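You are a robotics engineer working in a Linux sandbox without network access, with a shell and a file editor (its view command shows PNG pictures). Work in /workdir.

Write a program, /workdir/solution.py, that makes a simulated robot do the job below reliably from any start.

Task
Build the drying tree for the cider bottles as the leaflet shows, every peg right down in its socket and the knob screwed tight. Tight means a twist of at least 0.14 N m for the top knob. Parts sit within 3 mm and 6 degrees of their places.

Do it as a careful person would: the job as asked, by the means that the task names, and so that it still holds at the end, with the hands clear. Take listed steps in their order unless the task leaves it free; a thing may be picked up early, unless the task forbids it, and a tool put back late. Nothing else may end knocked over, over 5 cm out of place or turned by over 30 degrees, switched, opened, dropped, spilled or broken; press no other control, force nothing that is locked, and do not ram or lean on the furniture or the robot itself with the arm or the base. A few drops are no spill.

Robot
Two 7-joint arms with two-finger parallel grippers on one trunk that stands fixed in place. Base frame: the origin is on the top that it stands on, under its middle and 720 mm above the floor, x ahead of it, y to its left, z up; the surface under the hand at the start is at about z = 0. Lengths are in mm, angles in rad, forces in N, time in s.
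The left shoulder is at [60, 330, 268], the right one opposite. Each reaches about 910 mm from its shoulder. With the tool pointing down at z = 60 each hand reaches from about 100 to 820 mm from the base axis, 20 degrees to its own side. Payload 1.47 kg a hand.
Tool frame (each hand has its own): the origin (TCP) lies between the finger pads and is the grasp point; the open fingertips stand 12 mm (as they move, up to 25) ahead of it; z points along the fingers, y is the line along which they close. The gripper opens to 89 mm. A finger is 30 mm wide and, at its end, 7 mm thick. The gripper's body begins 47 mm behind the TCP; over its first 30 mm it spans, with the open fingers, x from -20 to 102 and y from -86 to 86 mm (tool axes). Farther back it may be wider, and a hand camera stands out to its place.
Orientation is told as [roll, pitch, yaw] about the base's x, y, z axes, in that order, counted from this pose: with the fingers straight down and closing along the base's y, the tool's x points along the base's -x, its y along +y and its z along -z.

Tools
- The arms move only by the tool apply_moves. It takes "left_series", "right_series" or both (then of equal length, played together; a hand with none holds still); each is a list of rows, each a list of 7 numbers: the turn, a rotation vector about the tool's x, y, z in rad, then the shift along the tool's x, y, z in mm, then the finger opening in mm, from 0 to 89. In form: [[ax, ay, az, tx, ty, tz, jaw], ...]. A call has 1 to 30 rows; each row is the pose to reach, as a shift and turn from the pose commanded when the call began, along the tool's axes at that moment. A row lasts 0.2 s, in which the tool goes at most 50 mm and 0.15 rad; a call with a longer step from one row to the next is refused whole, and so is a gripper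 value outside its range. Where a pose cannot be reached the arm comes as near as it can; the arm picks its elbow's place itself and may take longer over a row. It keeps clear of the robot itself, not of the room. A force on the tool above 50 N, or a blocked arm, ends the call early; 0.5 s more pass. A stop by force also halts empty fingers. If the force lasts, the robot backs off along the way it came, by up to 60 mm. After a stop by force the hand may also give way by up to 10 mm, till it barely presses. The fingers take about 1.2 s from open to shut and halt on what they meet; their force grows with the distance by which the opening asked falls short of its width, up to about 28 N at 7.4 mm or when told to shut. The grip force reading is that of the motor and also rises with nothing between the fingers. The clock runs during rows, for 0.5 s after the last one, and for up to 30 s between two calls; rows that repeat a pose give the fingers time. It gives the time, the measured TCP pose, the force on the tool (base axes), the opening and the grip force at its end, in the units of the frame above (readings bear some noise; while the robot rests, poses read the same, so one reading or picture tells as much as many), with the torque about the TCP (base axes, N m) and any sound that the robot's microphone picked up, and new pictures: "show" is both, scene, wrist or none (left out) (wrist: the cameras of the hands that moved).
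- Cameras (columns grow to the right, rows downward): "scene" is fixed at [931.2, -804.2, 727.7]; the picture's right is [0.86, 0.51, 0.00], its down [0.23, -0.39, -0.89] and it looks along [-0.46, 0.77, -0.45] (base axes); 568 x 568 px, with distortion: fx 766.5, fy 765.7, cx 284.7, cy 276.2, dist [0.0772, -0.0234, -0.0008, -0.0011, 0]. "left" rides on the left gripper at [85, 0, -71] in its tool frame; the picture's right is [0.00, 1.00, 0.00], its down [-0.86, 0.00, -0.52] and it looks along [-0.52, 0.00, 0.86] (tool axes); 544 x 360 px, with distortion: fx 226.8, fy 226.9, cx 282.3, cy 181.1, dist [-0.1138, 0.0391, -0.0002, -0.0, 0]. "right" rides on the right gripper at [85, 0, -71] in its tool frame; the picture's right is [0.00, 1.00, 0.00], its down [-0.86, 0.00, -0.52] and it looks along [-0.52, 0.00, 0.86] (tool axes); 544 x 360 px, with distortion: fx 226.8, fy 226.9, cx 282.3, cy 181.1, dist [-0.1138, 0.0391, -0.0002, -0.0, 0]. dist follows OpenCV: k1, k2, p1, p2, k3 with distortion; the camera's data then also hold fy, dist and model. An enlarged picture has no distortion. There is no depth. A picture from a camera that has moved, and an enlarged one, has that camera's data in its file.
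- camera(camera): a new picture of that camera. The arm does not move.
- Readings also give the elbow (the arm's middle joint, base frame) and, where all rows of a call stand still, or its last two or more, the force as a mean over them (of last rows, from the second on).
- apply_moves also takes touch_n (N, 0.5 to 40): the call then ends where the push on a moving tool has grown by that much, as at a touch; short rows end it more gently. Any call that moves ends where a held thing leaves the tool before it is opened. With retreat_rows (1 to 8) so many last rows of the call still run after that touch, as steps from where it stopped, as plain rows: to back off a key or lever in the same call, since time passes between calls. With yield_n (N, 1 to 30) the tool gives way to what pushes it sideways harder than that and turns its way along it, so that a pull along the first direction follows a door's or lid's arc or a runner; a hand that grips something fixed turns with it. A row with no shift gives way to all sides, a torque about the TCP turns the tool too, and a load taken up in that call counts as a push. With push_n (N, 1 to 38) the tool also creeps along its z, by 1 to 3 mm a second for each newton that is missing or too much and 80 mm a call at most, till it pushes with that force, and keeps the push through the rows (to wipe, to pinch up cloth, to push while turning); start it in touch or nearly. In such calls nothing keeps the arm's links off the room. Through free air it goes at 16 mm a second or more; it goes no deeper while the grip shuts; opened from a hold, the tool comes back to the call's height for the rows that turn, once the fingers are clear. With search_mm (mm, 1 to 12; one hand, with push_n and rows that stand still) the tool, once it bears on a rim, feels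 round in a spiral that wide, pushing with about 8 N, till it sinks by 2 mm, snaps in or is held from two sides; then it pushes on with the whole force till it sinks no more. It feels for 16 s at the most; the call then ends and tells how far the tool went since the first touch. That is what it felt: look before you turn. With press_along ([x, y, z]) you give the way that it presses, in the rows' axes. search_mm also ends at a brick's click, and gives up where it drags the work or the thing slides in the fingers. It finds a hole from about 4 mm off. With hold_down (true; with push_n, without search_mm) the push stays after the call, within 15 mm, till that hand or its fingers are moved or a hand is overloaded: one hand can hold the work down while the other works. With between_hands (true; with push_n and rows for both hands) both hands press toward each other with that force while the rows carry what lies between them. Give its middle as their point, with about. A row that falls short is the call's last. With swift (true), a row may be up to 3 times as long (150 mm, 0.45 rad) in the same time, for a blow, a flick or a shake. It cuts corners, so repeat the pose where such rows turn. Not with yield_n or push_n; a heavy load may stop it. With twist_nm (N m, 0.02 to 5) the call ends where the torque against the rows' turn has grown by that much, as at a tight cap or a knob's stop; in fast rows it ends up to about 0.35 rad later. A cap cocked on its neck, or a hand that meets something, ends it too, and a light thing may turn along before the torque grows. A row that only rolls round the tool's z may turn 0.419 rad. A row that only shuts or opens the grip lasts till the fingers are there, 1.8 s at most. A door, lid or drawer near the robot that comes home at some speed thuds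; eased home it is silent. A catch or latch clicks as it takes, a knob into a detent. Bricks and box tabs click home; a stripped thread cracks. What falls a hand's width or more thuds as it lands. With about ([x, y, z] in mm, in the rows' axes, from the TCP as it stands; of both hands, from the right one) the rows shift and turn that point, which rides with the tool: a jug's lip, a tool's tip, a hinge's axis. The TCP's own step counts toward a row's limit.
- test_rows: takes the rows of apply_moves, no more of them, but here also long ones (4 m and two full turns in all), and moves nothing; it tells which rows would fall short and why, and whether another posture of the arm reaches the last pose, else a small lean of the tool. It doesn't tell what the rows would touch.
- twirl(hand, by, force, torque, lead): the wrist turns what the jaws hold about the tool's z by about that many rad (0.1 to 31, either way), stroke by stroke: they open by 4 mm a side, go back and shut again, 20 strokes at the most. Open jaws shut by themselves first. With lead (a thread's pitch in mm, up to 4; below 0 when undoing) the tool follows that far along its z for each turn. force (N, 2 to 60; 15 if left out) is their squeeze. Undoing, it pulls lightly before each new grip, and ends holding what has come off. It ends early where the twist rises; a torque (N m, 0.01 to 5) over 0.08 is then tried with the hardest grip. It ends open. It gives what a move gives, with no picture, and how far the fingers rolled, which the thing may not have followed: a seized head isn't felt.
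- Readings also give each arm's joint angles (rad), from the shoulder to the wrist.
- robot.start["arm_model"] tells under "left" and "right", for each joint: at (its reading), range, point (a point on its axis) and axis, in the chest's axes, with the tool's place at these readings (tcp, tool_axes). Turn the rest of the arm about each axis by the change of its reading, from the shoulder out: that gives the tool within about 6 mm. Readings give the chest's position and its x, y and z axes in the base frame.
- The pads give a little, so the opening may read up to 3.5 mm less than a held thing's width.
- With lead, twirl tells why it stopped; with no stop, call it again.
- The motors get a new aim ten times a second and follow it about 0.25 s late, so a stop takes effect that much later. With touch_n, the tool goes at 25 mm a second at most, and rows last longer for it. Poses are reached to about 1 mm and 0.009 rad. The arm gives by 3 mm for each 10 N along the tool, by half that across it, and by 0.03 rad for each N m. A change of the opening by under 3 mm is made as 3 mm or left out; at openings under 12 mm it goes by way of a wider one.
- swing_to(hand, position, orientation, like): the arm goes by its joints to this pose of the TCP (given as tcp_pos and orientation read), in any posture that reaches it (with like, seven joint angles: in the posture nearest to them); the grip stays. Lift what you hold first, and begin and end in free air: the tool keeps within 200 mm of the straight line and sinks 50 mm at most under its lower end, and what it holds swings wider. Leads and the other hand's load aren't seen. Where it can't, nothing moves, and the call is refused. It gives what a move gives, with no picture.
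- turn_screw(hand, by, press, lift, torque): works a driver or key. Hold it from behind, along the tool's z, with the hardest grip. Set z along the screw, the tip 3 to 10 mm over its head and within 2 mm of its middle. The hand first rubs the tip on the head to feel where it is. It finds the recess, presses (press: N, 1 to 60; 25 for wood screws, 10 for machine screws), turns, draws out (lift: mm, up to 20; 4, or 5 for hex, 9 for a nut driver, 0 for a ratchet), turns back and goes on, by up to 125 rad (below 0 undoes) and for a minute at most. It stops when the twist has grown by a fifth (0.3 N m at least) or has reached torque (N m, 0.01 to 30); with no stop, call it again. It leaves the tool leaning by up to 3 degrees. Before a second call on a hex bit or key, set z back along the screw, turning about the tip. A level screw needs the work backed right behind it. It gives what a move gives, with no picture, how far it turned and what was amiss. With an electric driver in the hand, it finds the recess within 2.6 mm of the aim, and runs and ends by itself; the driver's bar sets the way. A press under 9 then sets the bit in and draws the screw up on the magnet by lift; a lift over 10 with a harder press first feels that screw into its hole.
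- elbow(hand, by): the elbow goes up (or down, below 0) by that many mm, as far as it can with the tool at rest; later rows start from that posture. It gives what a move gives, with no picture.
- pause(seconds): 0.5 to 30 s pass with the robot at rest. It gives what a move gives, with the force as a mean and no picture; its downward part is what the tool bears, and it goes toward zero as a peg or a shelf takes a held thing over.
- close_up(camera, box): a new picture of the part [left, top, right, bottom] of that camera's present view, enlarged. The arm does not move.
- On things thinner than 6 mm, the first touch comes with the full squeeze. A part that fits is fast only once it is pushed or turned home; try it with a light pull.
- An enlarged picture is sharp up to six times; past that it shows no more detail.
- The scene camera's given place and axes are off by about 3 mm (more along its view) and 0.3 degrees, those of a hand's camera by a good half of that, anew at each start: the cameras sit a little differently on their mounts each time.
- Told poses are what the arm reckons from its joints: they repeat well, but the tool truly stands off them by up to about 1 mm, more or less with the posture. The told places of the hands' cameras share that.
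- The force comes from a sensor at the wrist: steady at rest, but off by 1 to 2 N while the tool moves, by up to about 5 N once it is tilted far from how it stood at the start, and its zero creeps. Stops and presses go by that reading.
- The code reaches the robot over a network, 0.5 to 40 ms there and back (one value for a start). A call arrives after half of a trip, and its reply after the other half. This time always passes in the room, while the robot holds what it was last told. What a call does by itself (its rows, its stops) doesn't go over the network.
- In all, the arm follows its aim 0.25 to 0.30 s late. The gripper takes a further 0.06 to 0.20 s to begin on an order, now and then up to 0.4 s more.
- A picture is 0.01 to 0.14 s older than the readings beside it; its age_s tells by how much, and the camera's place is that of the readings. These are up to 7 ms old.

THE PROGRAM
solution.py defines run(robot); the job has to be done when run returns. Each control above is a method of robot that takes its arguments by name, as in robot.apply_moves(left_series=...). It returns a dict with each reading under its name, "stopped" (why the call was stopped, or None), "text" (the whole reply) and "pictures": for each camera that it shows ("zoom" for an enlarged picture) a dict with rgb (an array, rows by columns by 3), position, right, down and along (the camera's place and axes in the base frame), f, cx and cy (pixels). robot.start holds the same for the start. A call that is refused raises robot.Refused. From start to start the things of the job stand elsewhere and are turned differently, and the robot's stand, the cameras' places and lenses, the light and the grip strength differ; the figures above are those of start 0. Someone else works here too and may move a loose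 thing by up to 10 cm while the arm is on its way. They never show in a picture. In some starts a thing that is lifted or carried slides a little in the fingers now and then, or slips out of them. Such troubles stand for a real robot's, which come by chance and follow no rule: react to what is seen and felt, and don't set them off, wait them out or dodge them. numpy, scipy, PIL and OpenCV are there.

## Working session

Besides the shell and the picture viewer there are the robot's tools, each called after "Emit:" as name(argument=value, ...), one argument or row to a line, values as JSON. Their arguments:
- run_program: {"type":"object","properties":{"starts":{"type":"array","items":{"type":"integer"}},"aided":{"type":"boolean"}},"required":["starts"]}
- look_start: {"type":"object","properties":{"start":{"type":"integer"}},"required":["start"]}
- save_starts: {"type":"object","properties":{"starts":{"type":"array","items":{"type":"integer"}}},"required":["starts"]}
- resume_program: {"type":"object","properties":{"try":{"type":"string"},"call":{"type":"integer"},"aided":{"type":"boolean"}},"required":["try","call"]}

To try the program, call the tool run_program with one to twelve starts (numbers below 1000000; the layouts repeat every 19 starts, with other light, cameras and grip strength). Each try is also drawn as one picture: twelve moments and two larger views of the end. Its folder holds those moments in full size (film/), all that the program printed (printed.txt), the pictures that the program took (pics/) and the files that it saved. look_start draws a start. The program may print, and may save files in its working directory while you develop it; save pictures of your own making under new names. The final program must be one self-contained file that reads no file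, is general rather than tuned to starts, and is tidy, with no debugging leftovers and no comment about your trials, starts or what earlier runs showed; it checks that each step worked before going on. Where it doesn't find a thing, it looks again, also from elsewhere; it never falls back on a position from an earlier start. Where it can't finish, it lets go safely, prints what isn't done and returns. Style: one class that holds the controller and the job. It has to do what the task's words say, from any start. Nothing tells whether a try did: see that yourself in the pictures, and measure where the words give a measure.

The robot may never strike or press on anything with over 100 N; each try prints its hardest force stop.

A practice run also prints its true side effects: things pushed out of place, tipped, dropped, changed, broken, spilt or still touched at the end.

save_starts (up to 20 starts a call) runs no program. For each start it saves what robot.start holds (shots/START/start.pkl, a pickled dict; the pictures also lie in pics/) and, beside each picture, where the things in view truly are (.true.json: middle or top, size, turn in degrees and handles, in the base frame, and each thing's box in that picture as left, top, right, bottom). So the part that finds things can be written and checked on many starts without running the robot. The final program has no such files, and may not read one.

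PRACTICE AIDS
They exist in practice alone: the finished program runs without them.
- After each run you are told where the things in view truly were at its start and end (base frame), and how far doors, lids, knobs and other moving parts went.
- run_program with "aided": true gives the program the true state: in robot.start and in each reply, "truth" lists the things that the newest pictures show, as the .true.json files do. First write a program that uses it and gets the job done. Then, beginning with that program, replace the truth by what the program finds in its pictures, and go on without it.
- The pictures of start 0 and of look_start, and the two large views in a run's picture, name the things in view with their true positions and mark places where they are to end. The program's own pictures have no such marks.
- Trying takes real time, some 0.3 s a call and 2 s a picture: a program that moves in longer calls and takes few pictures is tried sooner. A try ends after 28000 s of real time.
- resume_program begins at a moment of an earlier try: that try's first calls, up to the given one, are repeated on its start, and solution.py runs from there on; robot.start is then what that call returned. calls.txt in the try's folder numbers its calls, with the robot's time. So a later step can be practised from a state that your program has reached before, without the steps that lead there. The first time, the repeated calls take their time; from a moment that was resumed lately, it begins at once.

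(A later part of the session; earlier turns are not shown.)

```bash
cd /workdir && cat src/f_job.py
```

```text
    # ------------------------------------------------------------------ handling parts

    def lose(self, name, why="is not where it was"):
        """Has a part looked for again, together with what it stands on."""
        self.missing.append(self.lowest(name))
        raise RuntimeError(f"the {name} {why}")

    def distrust(self, name, why):
        """Gives up a part's pose. If it is held it will be set down; if not, it may lie anyhow."""
        self.upset = True
        if name in FALLEN:
            self.fallen.add(name)
        raise RuntimeError(f"the {name} {why}")

    def mislay(self, name, why):
        """Notes that a part is no longer with its holder."""
        self.note(name, upright(self.where(name)[:3, 3] * (1, 1, 0), 0.0), "table")
        if name in FALLEN:
            self.missing.append(name)
        self.distrust(name, why)

    def feels(self, hand):
        return abs(self.state[hand + "_grip_width"] - self.width) < 4 and self.state[hand + "_grasp_force"] > 8

    def check_load(self, hand):
        """Feels whether the fingers still have what they hold. A grip that seems weak is felt a second time."""
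        for name in self.on(hand):
            if not self.feels(hand):
                self.call("pause", seconds=0.6)
            if not self.feels(hand):
                self.way_out = shifted(self.pose(hand) if self.way_out is None else self.way_out, 70 * Z)
                self.mislay(name, f"slipped out of the {hand} hand")

    def holding(self, names):
        """The hand that holds one of these parts, and which; or None twice."""
        return next(((self.parts[name][0], name) for name in names if self.parts[name][0] in HANDS), (None, None))

    def pick_courses(self, name, pose, tilt):
        return [[ahead(pose, up) @ grip_on(name, tilt, roll) for up in (85, 0, 140)] for roll in ROLLS]

    def put_courses(self, name, seats, grip):
        rolls = (0, STROKE / 2, STROKE, STROKE / 2) if name == "knob" else (0,)
        return [[poised(name, seat) @ grip, *(rolled(seat @ grip, roll) for roll in rolls),
                 ahead(seat @ grip, -85)] for seat in seats]

    def efforts(self, hand, name, poses, putting):
        """For each pose and tilt: the cost of taking the part from there, or of putting it there."""
        courses = [course for pose in poses for tilt in TILTS for course in (
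            self.put_courses(name, [rolled(pose, roll) for roll in ROLLS], grip_on(name, tilt)) if putting
            else self.pick_courses(name, pose, tilt))]
        jaw, self.jaw[hand] = self.jaw[hand], GRIPS[kind_of(name)][2]
        cost = self.postures(hand, courses, name, alone=True)[1]
        self.jaw[hand] = jaw
        return cost.reshape(len(poses), len(TILTS), -1).min(2) + 5 * np.abs(TILTS)

    def choose(self, name, seat, hands=HANDS, most_tilt=1.0):
        """The hand and the tilt that suit both where a part is and where it goes."""
        cost = np.array([self.efforts(hand, name, [self.where(name)], False)[0]
                         + self.efforts(hand, name, [seat], True)[0] for hand in hands])
        cost += NO_WAY * (np.abs(TILTS) > most_tilt)
        if cost.min() >= NO_WAY:
            self.lose(name, "or its place is out of reach")
        hand, tilt = np.unravel_index(cost.argmin(), cost.shape)
        return hands[hand], TILTS[tilt]

    def better_hand(self, name, courses, jaw, extra=0.0):
        """The hand that suits the courses better. Its fingers are opened so wide."""
        jaws, self.jaw = self.jaw, dict.fromkeys(HANDS, jaw)
        cost = {hand: (self.postures(hand, courses, name, alone=True)[1] + extra).min() for hand in HANDS}
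        hand, self.jaw = min(HANDS, key=lambda hand: cost[hand] - (hand == self.at_work)), jaws
        self.set_jaw(hand, jaw)
        return hand

    def reach_for(self, hand, name, courses):
        """Brings the open fingers round a part. It is measured on the way down, in case it has been moved."""
        _, self.width, self.opening = GRIPS[kind_of(name)]
        self.set_jaw(hand, self.opening)
        grip = inverse(self.where(name)) @ courses[self.approach(hand, courses, name)][1]
        for up in (85, 45):
            self.move(hand, ahead(self.where(name), up) @ grip)
            if not self.sight(hand, name):
                self.lose(name)
        self.move(hand, ahead(self.where(name), 40) @ grip, settle=0)
        self.move(hand, self.where(name) @ grip, pace=5, touch_n=6)

    def grasp(self, hand, name, point):
        """Shuts the fingers on a part at this point of it."""
        if abs(self.set_jaw(hand, 0) - self.width) > 3:
            self.lose(name)
        held = inverse(self.pose(hand)) @ self.where(name)
        self.parts[name] = hand, shifted(held, -Y * place(held, point))

    def fetch(self, name, hand, tilt):
        """Picks a standing part up, no higher than it needs to come free."""
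        self.reach_for(hand, name, self.pick_courses(name, self.where(name), tilt))
        self.grasp(hand, name, Z * GRIPS[kind_of(name)][0])
        self.move(hand, shifted(self.pose(hand), 35 * self.where(name)[:3, 2]), pace=10, settle=0)
        if name in PEGS:
            self.move(hand, shifted(self.pose(hand), 105 * Z))

    def free_grips(self, name, handles):
        """Handles of a fallen part and tool poses for them that leave room for the hand and the shutting fingers."""
        pose, balls = self.where(name), np.array(HAND_BALLS)
        own, everything = placed(pose, SHAPES[name]["hull"]), self.capsules("hull", [])
        sides = np.outer((-1, 1), np.linspace(self.width, self.opening, 3) / 2 + 7).ravel()
        fingers = lattice((-15, 0, 15), sides, (-5, 10, 23)).reshape(-1, 3)
        return [(handle, tool) for handle in handles for tool in fallen_grips(name, pose, handle)
                if (gap_to_capsules(place(tool, balls[:, :3]), own) > balls[:, 3] - 3).all()
                and gap_to_capsules(place(tool, fingers), everything).min() > 0]

    def pick_up(self, name):
        """Picks a fallen part up, leaning the hand toward the part's top as far as there is room."""
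        for self.width, self.opening, handles in HANDLES[name]:
            grips = self.free_grips(name, handles)
            courses = [[ahead(tool, -85), tool] for _, tool in grips]
            extra = np.array([30 * (np.pi - tilt_of(inverse(self.where(name)) @ tool)) for _, tool in grips])
            hand = grips and self.better_hand(name, courses, self.opening, extra)
            if hand and self.postures(hand, courses, name, alone=True)[1].min() < NO_WAY:
                break
        else:
            raise RuntimeError(f"there is no room to pick the {name} up")
        handle, tool = grips[self.approach(hand, courses, name, extra)]
        self.move(hand, ahead(tool, -45), settle=0)
        if self.line(hand, tool, pace=5, touch_n=5):
            self.lose(name)
        self.grasp(hand, name, handle[:3, 3])
        lifted = shifted(self.pose(hand), 25 * Z)
        self.move(hand, lifted, pace=10)
        ways = [[shifted(lifted, way * mm) for mm in (35, 70, 110)] for way in (Z, -lifted[:3, 2])]
        self.move(hand, min(ways, key=lambda way: self.postures(hand, [[stop] for stop in way])[1].sum())[-1])

    def take(self, name, seat):
        """Gets a tier or the knob into a hand, held as its seat needs. Returns that hand."""
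        most_tilt = 1.0
        for _ in range(16):
            hand = self.holding([name])[0]
            if not hand and name in self.fallen:
                self.pick_up(name)
            elif not hand:
                self.fetch(name, *self.choose(name, seat, HANDS, most_tilt))
            elif name in self.fallen or name == "knob" and abs(grip_tilt(inverse(self.parts[name][1]))) > 0.1:
                self.set_down(hand, name)
                most_tilt = 0.0 if name == "knob" else 1.0
                if name in self.fallen:
                    self.missing.append(name)
                    self.find([hand])
            else:
                return hand
        raise RuntimeError(f"can't get a good hold of the {name}")

    def carry(self, hand, name, pose):
        self.move(hand, pose @ inverse(self.parts[name][1]))

    def bring(self, hand, name, base, seats):
        """Lines the held part up just over one of the seats on the base, and returns that seat."""
        entry = ENTRY[kind_of(name)]
        for _ in range(3):
            last = self.where(base)
            courses = self.put_courses(name, [last @ seat for seat in seats], inverse(self.parts[name][1]))
            seat = seats[self.approach(hand, courses, name)]
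            for _ in range(3):
                self.carry(hand, name, poised(name, self.where(base) @ seat))
                view = self.zoom(hand, [name, base], 10)
                if not self.measure_load(view, hand) and name in FALLEN:
                    self.distrust(name, "hangs askew in the fingers")
                if not self.measure(view, base) or distance(last, self.where(base)) > 12:
                    break
                if distance(self.where(name), poised(name, self.where(base) @ seat)) < 3:
                    self.carry(hand, name, ahead(self.where(base) @ seat, entry + 8))
                    return self.where(base) @ seat
            self.inspect(hand, base)
        raise RuntimeError(f"can't line up the {name} with the {base}")

    def push_down(self, hand, seat, grip, push):
        """Goes down a seat's axis till the hand pushes so hard. Returns how far short of the seat that is."""
        self.line(hand, ahead(seat, -3 - ARM_GIVE * push) @ grip, pace=2, touch_n=push)
        return (inverse(seat @ grip) @ self.pose(hand))[2, 3] / grip[2, 2]

    def lower(self, hand, name, seat, push):
        return self.push_down(hand, seat, inverse(self.parts[name][1]), push)

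    def insert(self, hand, name, seat, push):
        """Lowers the held part, feeling round for the way in if it lands on the rim. Returns how short it stays."""
        rim, short = ENTRY[kind_of(name)] - 5, self.lower(hand, name, seat, push)
        if short > rim:
            self.line(hand, self.pose(hand), push_n=10, search_mm=4, press_along=(-self.parts[name][1][:3, 2]).tolist())
            short = (inverse(seat) @ self.where(name))[2, 3]
        return short

    def release(self, hand, name, holder, pose):
        """Lets go of a part that sits at this pose and draws the hand back."""
        self.note(name, pose, holder)
        self.set_jaw(hand, self.opening)
        self.move(hand, ahead(self.pose(hand), -85))

    def free_seats(self, name, rest):
        """Poses on known clear ground, away from the other parts, for a part that is tilted as in rest."""
        dish, others, seats = self.where("dish")[:3, 3] * (1, 1, 0), self.capsules("hull", [name]), []
        for pose, share, roll in product(self.ground.values(), (0.6, 0.8, 1.0), ROLLS):
            spot = dish + share * (pose[:3, 3] * (1, 1, 0) - dish)
            points = place(upright((0, 0, 0), roll) @ rest, shape_of(name)["body"])
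            at = spot - (*points.mean(0)[:2], points[:, 2].min())
            if np.linalg.norm(spot - dish) > 140 and gap_to_capsules(points + at, others).min() > 18:
                seats.append(upright(at, roll) @ rest)
        return seats

    def regrip_efforts(self, name, seats):
        """For each seat: the cost of taking the held part from there again. The less a hand can lean, the worse."""
        leans, parts = LEANS[:7:-2], dict(self.parts)
        courses = [[ahead(wanted_grip(name, seat, lean), -back) for back in (85, 0)]
                   for seat in seats for lean in leans]
        self.parts[name] = NOWHERE
        cost = np.min([self.postures(hand, courses, name, alone=True)[1] for hand in HANDS], 0)
        self.parts = parts
        return np.minimum((cost.reshape(len(seats), -1) + 60 * (leans[0] - leans)).min(1), 150)

    def set_down(self, hand, name):
        """Stands the held part where it can be taken well, or lays it there if it is held too badly for that."""
        grip, rests = inverse(self.parts[name][1]), [np.eye(4)]
        if name in self.fallen:
            rests += sorted((frame(axes=turn(Y * lean) @ DOWN @ grip[:3, :3].T) for lean in LEANS),
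                            key=lambda rest: abs(tilt_of(rest) - FALLEN[name]))
        for rest in rests:
            seats = self.free_seats(name, rest)
            courses = [[shifted(seat, 85 * Z) @ grip, seat @ grip, ahead(seat @ grip, -85)] for seat in seats]
            if seats and self.postures(hand, courses, name, alone=True)[1].min() < NO_WAY:
                break
        else:
            raise RuntimeError(f"there is no room to set the {name} down")
        seat = seats[self.approach(hand, courses, name, self.regrip_efforts(name, seats))]
        self.shunned.append(self.way_out)  # if the part has to be set down again, this place was no good
        self.carry(hand, name, shifted(seat, 48 * Z))
        self.line(hand, shifted(seat, -8 * Z) @ grip, pace=2, touch_n=4)
        self.release(hand, name, "table", seat)

    def check_down(self, hand, name):
        """Looks whether a tier or the knob is right down on its base."""
        seen = self.measure(self.zoom(hand, [name]), name, 6) or self.overlook(hand, name)
        if not seen or abs(self.where(name)[2, 3] - self.standing(name)[2, 3]) > 2.5:
            self.mislay(name, "is not right down")

    # ------------------------------------------------------------------ the job

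    def get_ready(self):
        for hand in HANDS:
            self.find_leaflet()
            if hand not in self.calibrated:
                self.calibrate(hand)
        self.find_leaflet()
        self.inspect("right", "dish")

    def make_room(self):
        """Slides the dish out a little, by its hub, if it stands too near to an arm's column."""
        def lack(pose):
            return TREE_ROOM - min(distance(pose, frame(arm["point"][0] * (1, 1, 0))) for arm in self.arms.values())

        dish, others = self.where("dish"), self.capsules("hull", ["dish"])
        if lack(dish) < 8:
            return
        goals = [shifted(dish, shift) for shift in ring(min(lack(dish), DISH_SHIFT), 0, 24)[:, 0]]
        goal = min([dish] + [goal for goal in goals if gap_to_capsules(place(goal, RIM), others).min() > 15], key=lack)
        courses = [[pose @ grip_on("dish", 0.0, roll) for pose in (ahead(dish, 85), dish, goal)] for roll in ROLLS]
        hand = self.better_hand("dish", courses, GRIPS["dish"][2])
        self.reach_for(hand, "dish", courses)
        self.grasp(hand, "dish", Z * GRIPS["dish"][0])
        aim = shifted(self.pose(hand), (goal - dish)[:3, 3])
        for _ in range(2):  # the arm gives under the drag
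            self.line(hand, aim, pace=5)
        self.release(hand, "dish", "table", self.where("dish"))
        self.inspect(hand, "dish")

    def put_tier(self, name):
        """Sets a tier on its spigot."""
        base, seat = SEATS[name]
        if self.parts[name][0] != base:
            hand = self.take(name, self.where(base) @ seat)
            seat = self.bring(hand, name, base, [rolled(seat, k * SIXTH) for k in range(6)])
            if not -6 < self.insert(hand, name, seat, 10) < 4:
                self.distrust(name, "does not go on its spigot")
            self.release(hand, name, base, seat)
        self.check_down(self.at_work, name)

    def put_pegs(self, tier, all_round=True):
        """Fills a tier's sockets; unless all round, not those in which a peg would keep a shoulder from turning."""
        def wanted():
            return [k for k in self.free_sockets(tier) if all_round or all(
                distance(ahead(self.where(tier) @ socket_seat(k), PEG_L), frame(arm["point"][0])) > SHOULDER_ROOM
                for arm in self.arms.values())]

        while self.proud or wanted():
            if self.proud:
                self.press_home(self.proud, tier)
            else:
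                self.put_peg(tier, wanted())

    def free_sockets(self, tier):
        taken = [self.parts[peg][1] for peg in self.on(tier) if peg in PEGS]
        return [k for k in range(6) if all(distance(socket_seat(k), peg) > 10 for peg in taken)]

    def next_peg(self, tier, wanted):
        """Shares the loose pegs out to the free sockets. Returns the hardest of the wanted jobs: peg, socket, hand."""
        pegs = self.on("rack 0") + self.on("rack 1")
        sockets = [(name, k) for name in ("red", "green") for k in self.free_sockets(name)]
        if len(pegs) < len(sockets):
            raise RuntimeError("a peg has been dropped")
        taking = np.array([[self.efforts(hand, peg, [self.where(peg)], False)[0] for peg in pegs] for hand in HANDS])
        parts, putting = dict(self.parts), []
        for name, k in sockets:
            if name != tier:
                self.parts.update(green=SEATS["green"], knob=SEATS["knob"])
            seat = self.where(name) @ socket_seat(k)
            putting.append([self.efforts(hand, pegs[0], [seat], True)[0] for hand in HANDS])
        self.parts = parts
        cost = (taking[:, :, None] + np.swapaxes(putting, 0, 1)[:, None]).min(3)
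        cost[HANDS.index(self.at_work)] -= 0.5
        pairs = [(i, j) for i, j in zip(*linear_sum_assignment(cost.min(0))) if sockets[j] in product([tier], wanted)]
        i, j = max(pairs, key=lambda pair: cost[(slice(None), *pair)].min())
        return pegs[i], sockets[j][1], HANDS[cost[:, i, j].argmin()]

    def put_peg(self, tier, sockets):
        """Pushes a peg into one of the sockets as hard as the fingers can without its sliding in them."""
        hand, peg = self.holding(PEGS)
        if not hand:
            peg, k, hand = self.next_peg(tier, sockets)
            self.fetch(peg, *self.choose(peg, self.where(tier) @ socket_seat(k), [hand]))
            sockets = [k]
        seat = self.bring(hand, peg, tier, [rolled(socket_seat(k), roll) for k in sockets for roll in ROLLS])
        short = self.insert(hand, peg, seat, 16)
        if not -8 < short < SOCKET_DEPTH - 5:
            raise RuntimeError(f"the {peg} does not go into its socket")
        self.proud = peg
        self.release(hand, peg, tier, seat)
        if -2.5 < short < 1.0 and self.sits(hand, peg):
            self.proud = None

    def press_home(self, peg, tier):
        """Presses on a peg's top with the palm, and feels how far it still stands out."""
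        palms = [palm_on_peg(tilt, roll) for tilt in TILTS for roll in ROLLS]
        seat, extra = self.where(peg), 5 * np.abs(np.repeat(TILTS, len(ROLLS)))
        courses = [[ahead(ahead(seat, 25) @ palm, -70), ahead(seat, 25) @ palm, seat @ palm] for palm in palms]
        hand = self.better_hand(peg, courses, GRIPS["peg"][2], extra)
        palm = palms[self.approach(hand, courses, peg, extra)]
        if not self.sight(hand, tier):
            self.lose(tier)
        seat = self.where(peg)
        for push in (28, 38):
            self.move(hand, ahead(seat, 25) @ palm)
            short = self.push_down(hand, seat, palm, push)
            self.move(hand, shifted(self.pose(hand), 30 * seat[:3, 2]))
            if short < 1.5:
                break
        self.move(hand, self.way_out)
        if not -6 < short < 2.5:
            raise RuntimeError(f"the {peg} is not right down in its socket")
        self.proud = None

    def put_knob(self):
        """Screws the knob onto the green tier's stud."""
        seat = SEATS["knob"][1]
        if self.parts["knob"][0] == "green":
            hand = self.at_work
            self.reach_for(hand, "knob", self.put_courses(
                "knob", [rolled(self.where("knob"), roll) for roll in ROLLS], grip_on("knob", 0.0)))
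        else:
            hand = self.take("knob", self.where("green") @ seat)
            self.lower(hand, "knob", self.bring(hand, "knob", "green", [rolled(seat, roll) for roll in ROLLS]), 4)
            self.note("knob", self.where("knob"), "green")
        self.tighten(hand)
        self.release(hand, "knob", "green", self.where("green") @ seat)
        self.check_down(hand, "knob")

    def tighten(self, hand):
        """Turns the knob stroke by stroke, following it down its thread, till it takes the full twist."""
        start, left = self.pose(hand), self.parts["knob"][1][2, 3] - TIER_H
        for strokes in range(1, 25):
            reply = self.call("twirl", hand=hand, by=STROKE, force=20, torque=KNOB_TORQUE, lead=THREAD_PITCH)
            self.jaw[hand] = reply[hand + "_grip_width"]
            if "torque asked" in reply["text"]:
                return
            self.move(hand, ahead(start, min(strokes * STROKE / (2 * np.pi) * THREAD_PITCH, left)))
        raise RuntimeError("the knob does not get tight")

    def twist_of(self, tier):
        """How far a tier is turned from its place in the tree."""
        return wrap(yaw_of(self.where(tier)) - yaw_of(self.where("dish")) - SIXTH / 2 * (tier == "red"), SIXTH)

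    def centre_tiers(self):
        """Turns the tiers to the middle of their play. The green one takes the red one along."""
        for _ in range(3):
            courses = [[ahead(rolled(self.where("green"), roll), TIER_H + up) @ frame(axes=DOWN) for up in (85, 1)]
                       for roll in ROLLS]
            hand = self.better_hand("green", courses, GRIPS["green"][2])
            self.approach(hand, courses, "green")
            if not (self.sight(hand, "red") and self.sight(hand, "green")):
                self.lose("green")
            red = self.twist_of("red")
            if max(abs(red), abs(self.twist_of("green"))) < 0.035:
                return
            self.reach_for(hand, "green", courses)
            self.set_jaw(hand, 0)
            middle = rolled(self.pose(hand), self.twist_of("green"))
            if abs(red) > 0.02:
                self.line(hand, rolled(middle, np.sign(red) * SPIGOT_PLAY))
            self.line(hand, middle)
            self.release(hand, "green", "red", rolled(self.where("green"), -self.twist_of("green")))

    def back_out(self):
        """Takes the hand at work back to where it went in."""
        hand = self.at_work
        if self.way_out is not None:
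            self.shunned.append(self.way_out)
            if not self.on(hand) and not self.jaw[hand]:
                self.set_jaw(hand, min(89.0, self.state[hand + "_grip_width"] + 24))
            self.line(hand, self.way_out, pace=15)

    def attempt(self, step, *arguments):
        """Does a step, trying afresh after a setback. Says whether it is done."""
        for tried in range(8):
            try:
                if tried:
                    self.back_out()
                self.find([self.at_work] if self.at_work else HANDS)
                step(*arguments)
                return True
            except (RuntimeError, self.robot.Refused) as setback:
                print("Setback:", setback)
        return False

    def clear_hands(self):
        """Sets down what may still be held and parks the hand at work."""
        for hand in HANDS:
            for name in self.on(hand):
                self.set_down(hand, name)
        if self.at_work:
            self.make_way(self.at_work, [])

    def give_up(self):
        for step in (self.back_out, self.clear_hands):
            try:
                step()
            except (RuntimeError, self.robot.Refused) as setback:
                print("Setback:", setback)

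    def build(self):
        steps = [("finding the parts", self.get_ready), ("making room for the tree", self.make_room),
                 ("the red tier", self.put_tier, "red"), ("the red tier's pegs", self.put_pegs, "red"),
                 ("the green tier", self.put_tier, "green"), ("the knob", self.put_knob),
                 ("the green tier's pegs", self.put_pegs, "green", False), ("centring the tiers", self.centre_tiers),
                 ("any peg beside a shoulder", self.put_pegs, "green"), ("parking the hands", self.clear_hands)]
        for i, (_, *step) in enumerate(steps):
            if not self.attempt(*step):
                self.give_up()
                print("Not done:", ", ".join(step[0] for step in steps[i:]))
                return
        print("The tree is built.")
```

```bash
cd /workdir && cat dev/t_plan.py; cat src/a_head.py
```

```text
exec(open('dev/lib.py').read())
class S(BottleTree):
    notes=None; sh=99
    def setq(s,h,q):
        T=s.tool_at(h,q)[0]; s.state[h+'_joint angles']=q; s.state[h+'_tcp_pos']=T[:3,3]; s.state[h+'_orientation']=Rotation.from_matrix(T[:3,:3]@DOWN).as_euler('xyz')
    def call(s,c,**a):
        s.n+=1
        if c=='swing_to':
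            h=a['hand']; C,r=s.hull(h,np.linspace(s.joints(h),a['like'],12)); s.near=min(getattr(s,'near',99),(gap_to_capsules(C,s.leaflet)-r)[:,6:].min())
            G=gap_to_capsules(C,s.capsules('hull',s.on(h)))-r; s.sh=min(s.sh,G[:,6:ELBOW].min())
        if c=='apply_moves':
            for h in HANDS:
                C,r=s.hull(h,s.joints(h)); s.sh=min(s.sh,(gap_to_capsules(C,s.capsules('hull',s.on(h)))-r)[:,6:ELBOW].min())
        if c=='swing_to': s.setq(a['hand'],np.array(a['like'])); s.sw+=1
        if c=='apply_moves':
            h='left' if 'left_series' in a else 'right'; P=s.pose(h); q=s.joints(h)[None]
            r=np.array(a[h+'_series'][-1]); q,ok=s.solve(h,(P@frame(r[3:6],turn(r[:3])))[None],q,15); s.setq(h,q[0])
            s.state[h+'_grip_width']=r[6] if r[6] else s.w; s.state[h+'_grasp_force']=25
        return dict(s.state,stopped=None,text='torque asked')
    def screened(s,v,n): return v
    def zoom(s,*a,**k): return dict(axes=np.eye(3))
    def measure(s,*a,**k): return True
    measure_load=measure_lean=measure
    def sits(s,h,p): return True
    def find_leaflet(s): p=pickle.load(open(f'/workdir/tmp/leaf{s.layout}.pkl','rb')); s.leaflet=placed(upright((*p[:2,3],0),yaw_of(p)),SHAPES['leaflet']['hull']); s.parks={h:s.parking(h) for h in HANDS}
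    def calibrate(s,hand):
        for pose in s.round_dish(hand): s.move(hand,pose)
        s.calibrated.add(hand)
    def fetch(s,n,h,t): s.w=GRIPS[kind_of(n)][1]; s.notes.append(f'{h[0].upper()}{n.replace("peg ","")}'+(f'/{t}' if t else '')); BottleTree.fetch(s,n,h,t)
    def push_down(s,h,seat,grip,push):
        s.move(h,seat@grip)
        if push==28 and abs(grip_tilt(grip))>0.1: s.notes.append('p%.1f'%grip_tilt(grip))
        return 1.2 if push==16 else 0
    def travel(s,h,courses,joints,cost):
        try: i=BottleTree.travel(s,h,courses,joints,cost)
        except RuntimeError:
            k=cost.argmin(); o=HANDS[h=='left']; print('travel',s.notes,h,np.sort(cost)[:3],joints[k,0],courses[k][0][:3,3],s.clearance(h,np.vstack([s.joints(h),joints[k]])),s.joints(o),s.postures(h,courses,(s.on(h)+[None])[0],alone=True)[1].min()); raise
        if cost[i]>10: s.notes.append(f'[{cost[i]:.0f}]')
        return i
    def reach_for(s,h,n,c):
        if n=='dish': s.w=42; s.notes.append(h[0].upper()+'dish')
        BottleTree.reach_for(s,h,n,c)
    def centre_tiers(s): s.notes.append('C'); BottleTree.centre_tiers(s)
    def lose(s,n,why='lost'): raise RuntimeError(n+' '+why)
    def twist_of(s,t): return 0.05
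for i in map(str,sys.argv[1:]):
    tag=i; i,dyaw,dx,dy=(list(map(int,i.split(',')))+[0,0,0])[:4]
    j=mk(i,S); j.layout=i; j.near=99; j.notes=[]; j.n=j.sw=0; P=true_poses(truth_of(i))
    if len(P)<6: P=true_poses(pickle.load(open(f'tmp/truth{i}.pkl','rb')))
    P['dish']=shifted(rolled(P['dish'],np.radians(dyaw)),(dx,dy,0))
    for n,p in P.items(): j.note(n,p); j.ground[n]=p
    j.missing=[]; t0=time.time()
    j.build()
    print(tag,'%.0fs'%(time.time()-t0),j.n,j.sw,'leaf %.0f sh %.0f'%(j.near,j.sh),' '.join(j.notes),flush=True)
"""Builds the bottle drying tree: red tier, six pegs, green tier, knob, six more pegs.

Lengths are in mm and angles in rad. A pose is a 4 x 4 matrix in the base frame. Each part has its
origin in the middle of its foot and its z along its axis. Parts are found by their colour and
measured by fitting their edges in enlarged pictures; a held part is lined up with its seat by
measuring both with the same camera.
"""
from itertools import product

import cv2
import numpy as np
from scipy.optimize import linear_sum_assignment
from scipy.spatial.transform import Rotation

HANDS = ("left", "right")
X, Y, Z = np.eye(3)
DOWN = np.diag([-1.0, 1.0, -1.0])  # tool axes at orientation [0, 0, 0]
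SIXTH = np.pi / 3
NO_WAY = 1e3  # the cost of what can't be reached

# The parts.
HUB_TOP, HEX_H, TIER_H, STUD_H = 50.0, 20.0, 115.0, 10.0
SOCKET_TILT, MOUTH_R, MOUTH_Z, SOCKET_DEPTH = np.radians(35), 45.85, 45.0, 28.0
PEG_L, PEG_END_R = 120.0, 4.25
RACK_TOP = 29.0
RACK_HOLES = [(x, y, 6.0) for x in (-52, 0, 52) for y in (-26, 26)]
SPIGOT_PLAY = 0.06  # how far a tier can turn either way on its spigot
THREAD_PITCH = 1.5

# The hand as balls (x, y, z, radius) in the tool frame, without the fingers.
HAND_BALLS = [(0, y, z, r) for y in (-24, 24) for z, r in ((-72, 29), (-118, 36))] + [
    (92, 0, -82, 24), (58, 0, -108, 14), (-36, 0, -98, 25), (0, 0, -168, 48), (0, 0, -238, 50)]
FINGER_ENDS = [(-15, 0, 23), (15, 0, 23)]  # the corners of the fingers as they grip
PALM = 46.3  # from the TCP back to the gripper's body
REACH = 880.0  # from a shoulder to the farthest part on the table that can be taken
SELF_MARGIN = 13.0  # the least that the robot keeps between a hand and an arm
SHOULDER_ROOM = 155.0  # what a shoulder needs round it to turn on its column
TREE_ROOM = 247.0  # from a column to the tree's axis, for a hand to get at the sockets on that side
ARM_GIVE = 0.7  # at the most, in mm for each newton
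COLUMN, UPPER_ARM, ELBOW, FOREARM, HAND = 6, 9, 12, 17, 26  # where an arm's column ends and its parts begin, in balls
# The robot's own mast and its clamp as capsules (end, end, radius).
MAST = [((0, 10, 100), (-165, 10, 700), 30), ((-165, 10, 700), (-150, 10, 830), 45),
        ((-110, 5, 105), (45, 5, 105), 28), ((0, 0, 0), (0, 0, 50), 58)]


# ---------------------------------------------------------------------- geometry

def unit(v):
    v = np.asarray(v, float)
    return v / np.maximum(np.linalg.norm(v, axis=-1, keepdims=True), 1e-12)


def turn(rotvec):
    return Rotation.from_rotvec(rotvec).as_matrix()


def frame(at=(0, 0, 0), axes=np.eye(3)):
    pose = np.eye(4)
    pose[:3, :3], pose[:3, 3] = axes, at
    return pose


def upright(at, yaw):
    return frame(at, turn(Z * yaw))


def nudge(move):
    """The pose for a shift and a rotation vector."""
    return frame(move[:3], turn(move[3:]))


def place(pose, points):
    return np.asarray(points, float) @ pose[:3, :3].T + pose[:3, 3]


def inverse(pose):
    return frame(-pose[:3, :3].T @ pose[:3, 3], pose[:3, :3].T)


def shifted(pose, by):
    """The pose shifted along the base's axes."""
    return frame(pose[:3, 3] + by, pose[:3, :3])


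def ahead(pose, mm):
    """The pose shifted along its own z."""
    return pose @ frame(Z * mm)


def rolled(pose, angle):
    """The pose turned about its own z."""
    return pose @ upright((0, 0, 0), angle)


def wrap(angle, period=2 * np.pi):
    return (angle + period / 2) % period - period / 2


def yaw_of(pose):
    return np.arctan2(pose[1, 0], pose[0, 0])


def tilt_of(pose):
    return np.arccos(np.clip(pose[2, 2], -1, 1))


def distance(pose, other):
    return np.linalg.norm(pose[:3, 3] - other[:3, 3])


def lattice(*ranges):
    return np.stack(np.meshgrid(*ranges, indexing="ij"), -1).astype(float)


def gap_to_capsules(points, capsules):
    """Distance of each point from the nearest of the capsules (end, end, radius)."""
    if not capsules:
        return np.full(points.shape[:-1], 1e3)
    a, b, r = (np.array(column, np.float32) for column in zip(*capsules))
    flat, along = points.reshape(-1, 3).astype(np.float32), b - a
    length2 = (along ** 2).sum(1) + 1e-6
    reach = flat @ along.T - (a * along).sum(1)
    t = np.clip(reach / length2, 0, 1)
    to_a = (flat ** 2).sum(1)[:, None] - 2 * flat @ a.T + (a ** 2).sum(1)
    gaps = np.sqrt(np.maximum(to_a - t * (2 * reach - t * length2), 0)) - r
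    return gaps.min(1).reshape(points.shape[:-1])


def hidden(points, eye, cylinders):
    """Which points lie behind one of the cylinders (end, end, radius), as seen from the eye."""
    a, b, r = (np.array(column, float) for column in zip(*cylinders))
    height, axis = np.linalg.norm(b - a, axis=1), unit(b - a)
    ray, start = unit(eye - points), points[:, None] - a
    start_z, ray_z = (start * axis).sum(2), ray @ axis.T + 1e-9
    slope = np.maximum(1 - ray_z ** 2, 1e-9)
    half = (start * ray[:, None]).sum(2) - start_z * ray_z
    root2 = half ** 2 - slope * ((start ** 2).sum(2) - start_z ** 2 - r ** 2)
    root, ends = np.sqrt(np.maximum(root2, 0)), np.sort([-start_z / ray_z, (height - start_z) / ray_z], 0)
    enters = np.maximum(np.maximum((-half - root) / slope, ends[0]), 1.0)
    leaves = np.minimum(np.minimum((root - half) / slope, ends[1]), np.linalg.norm(eye - points, axis=1)[:, None])
    return ((root2 > 0) & (leaves > enters)).any(1)


def placed(pose, capsules):
    return [(place(pose, a), place(pose, b), r) for a, b, r in capsules]


def socket_seat(k):
    """Pose of a peg that is right down in socket k, in its tier's frame."""
    return ahead(upright((0, 0, 0), k * SIXTH) @ frame((MOUTH_R, 0, MOUTH_Z), turn(Y * SOCKET_TILT)), -SOCKET_DEPTH)
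```

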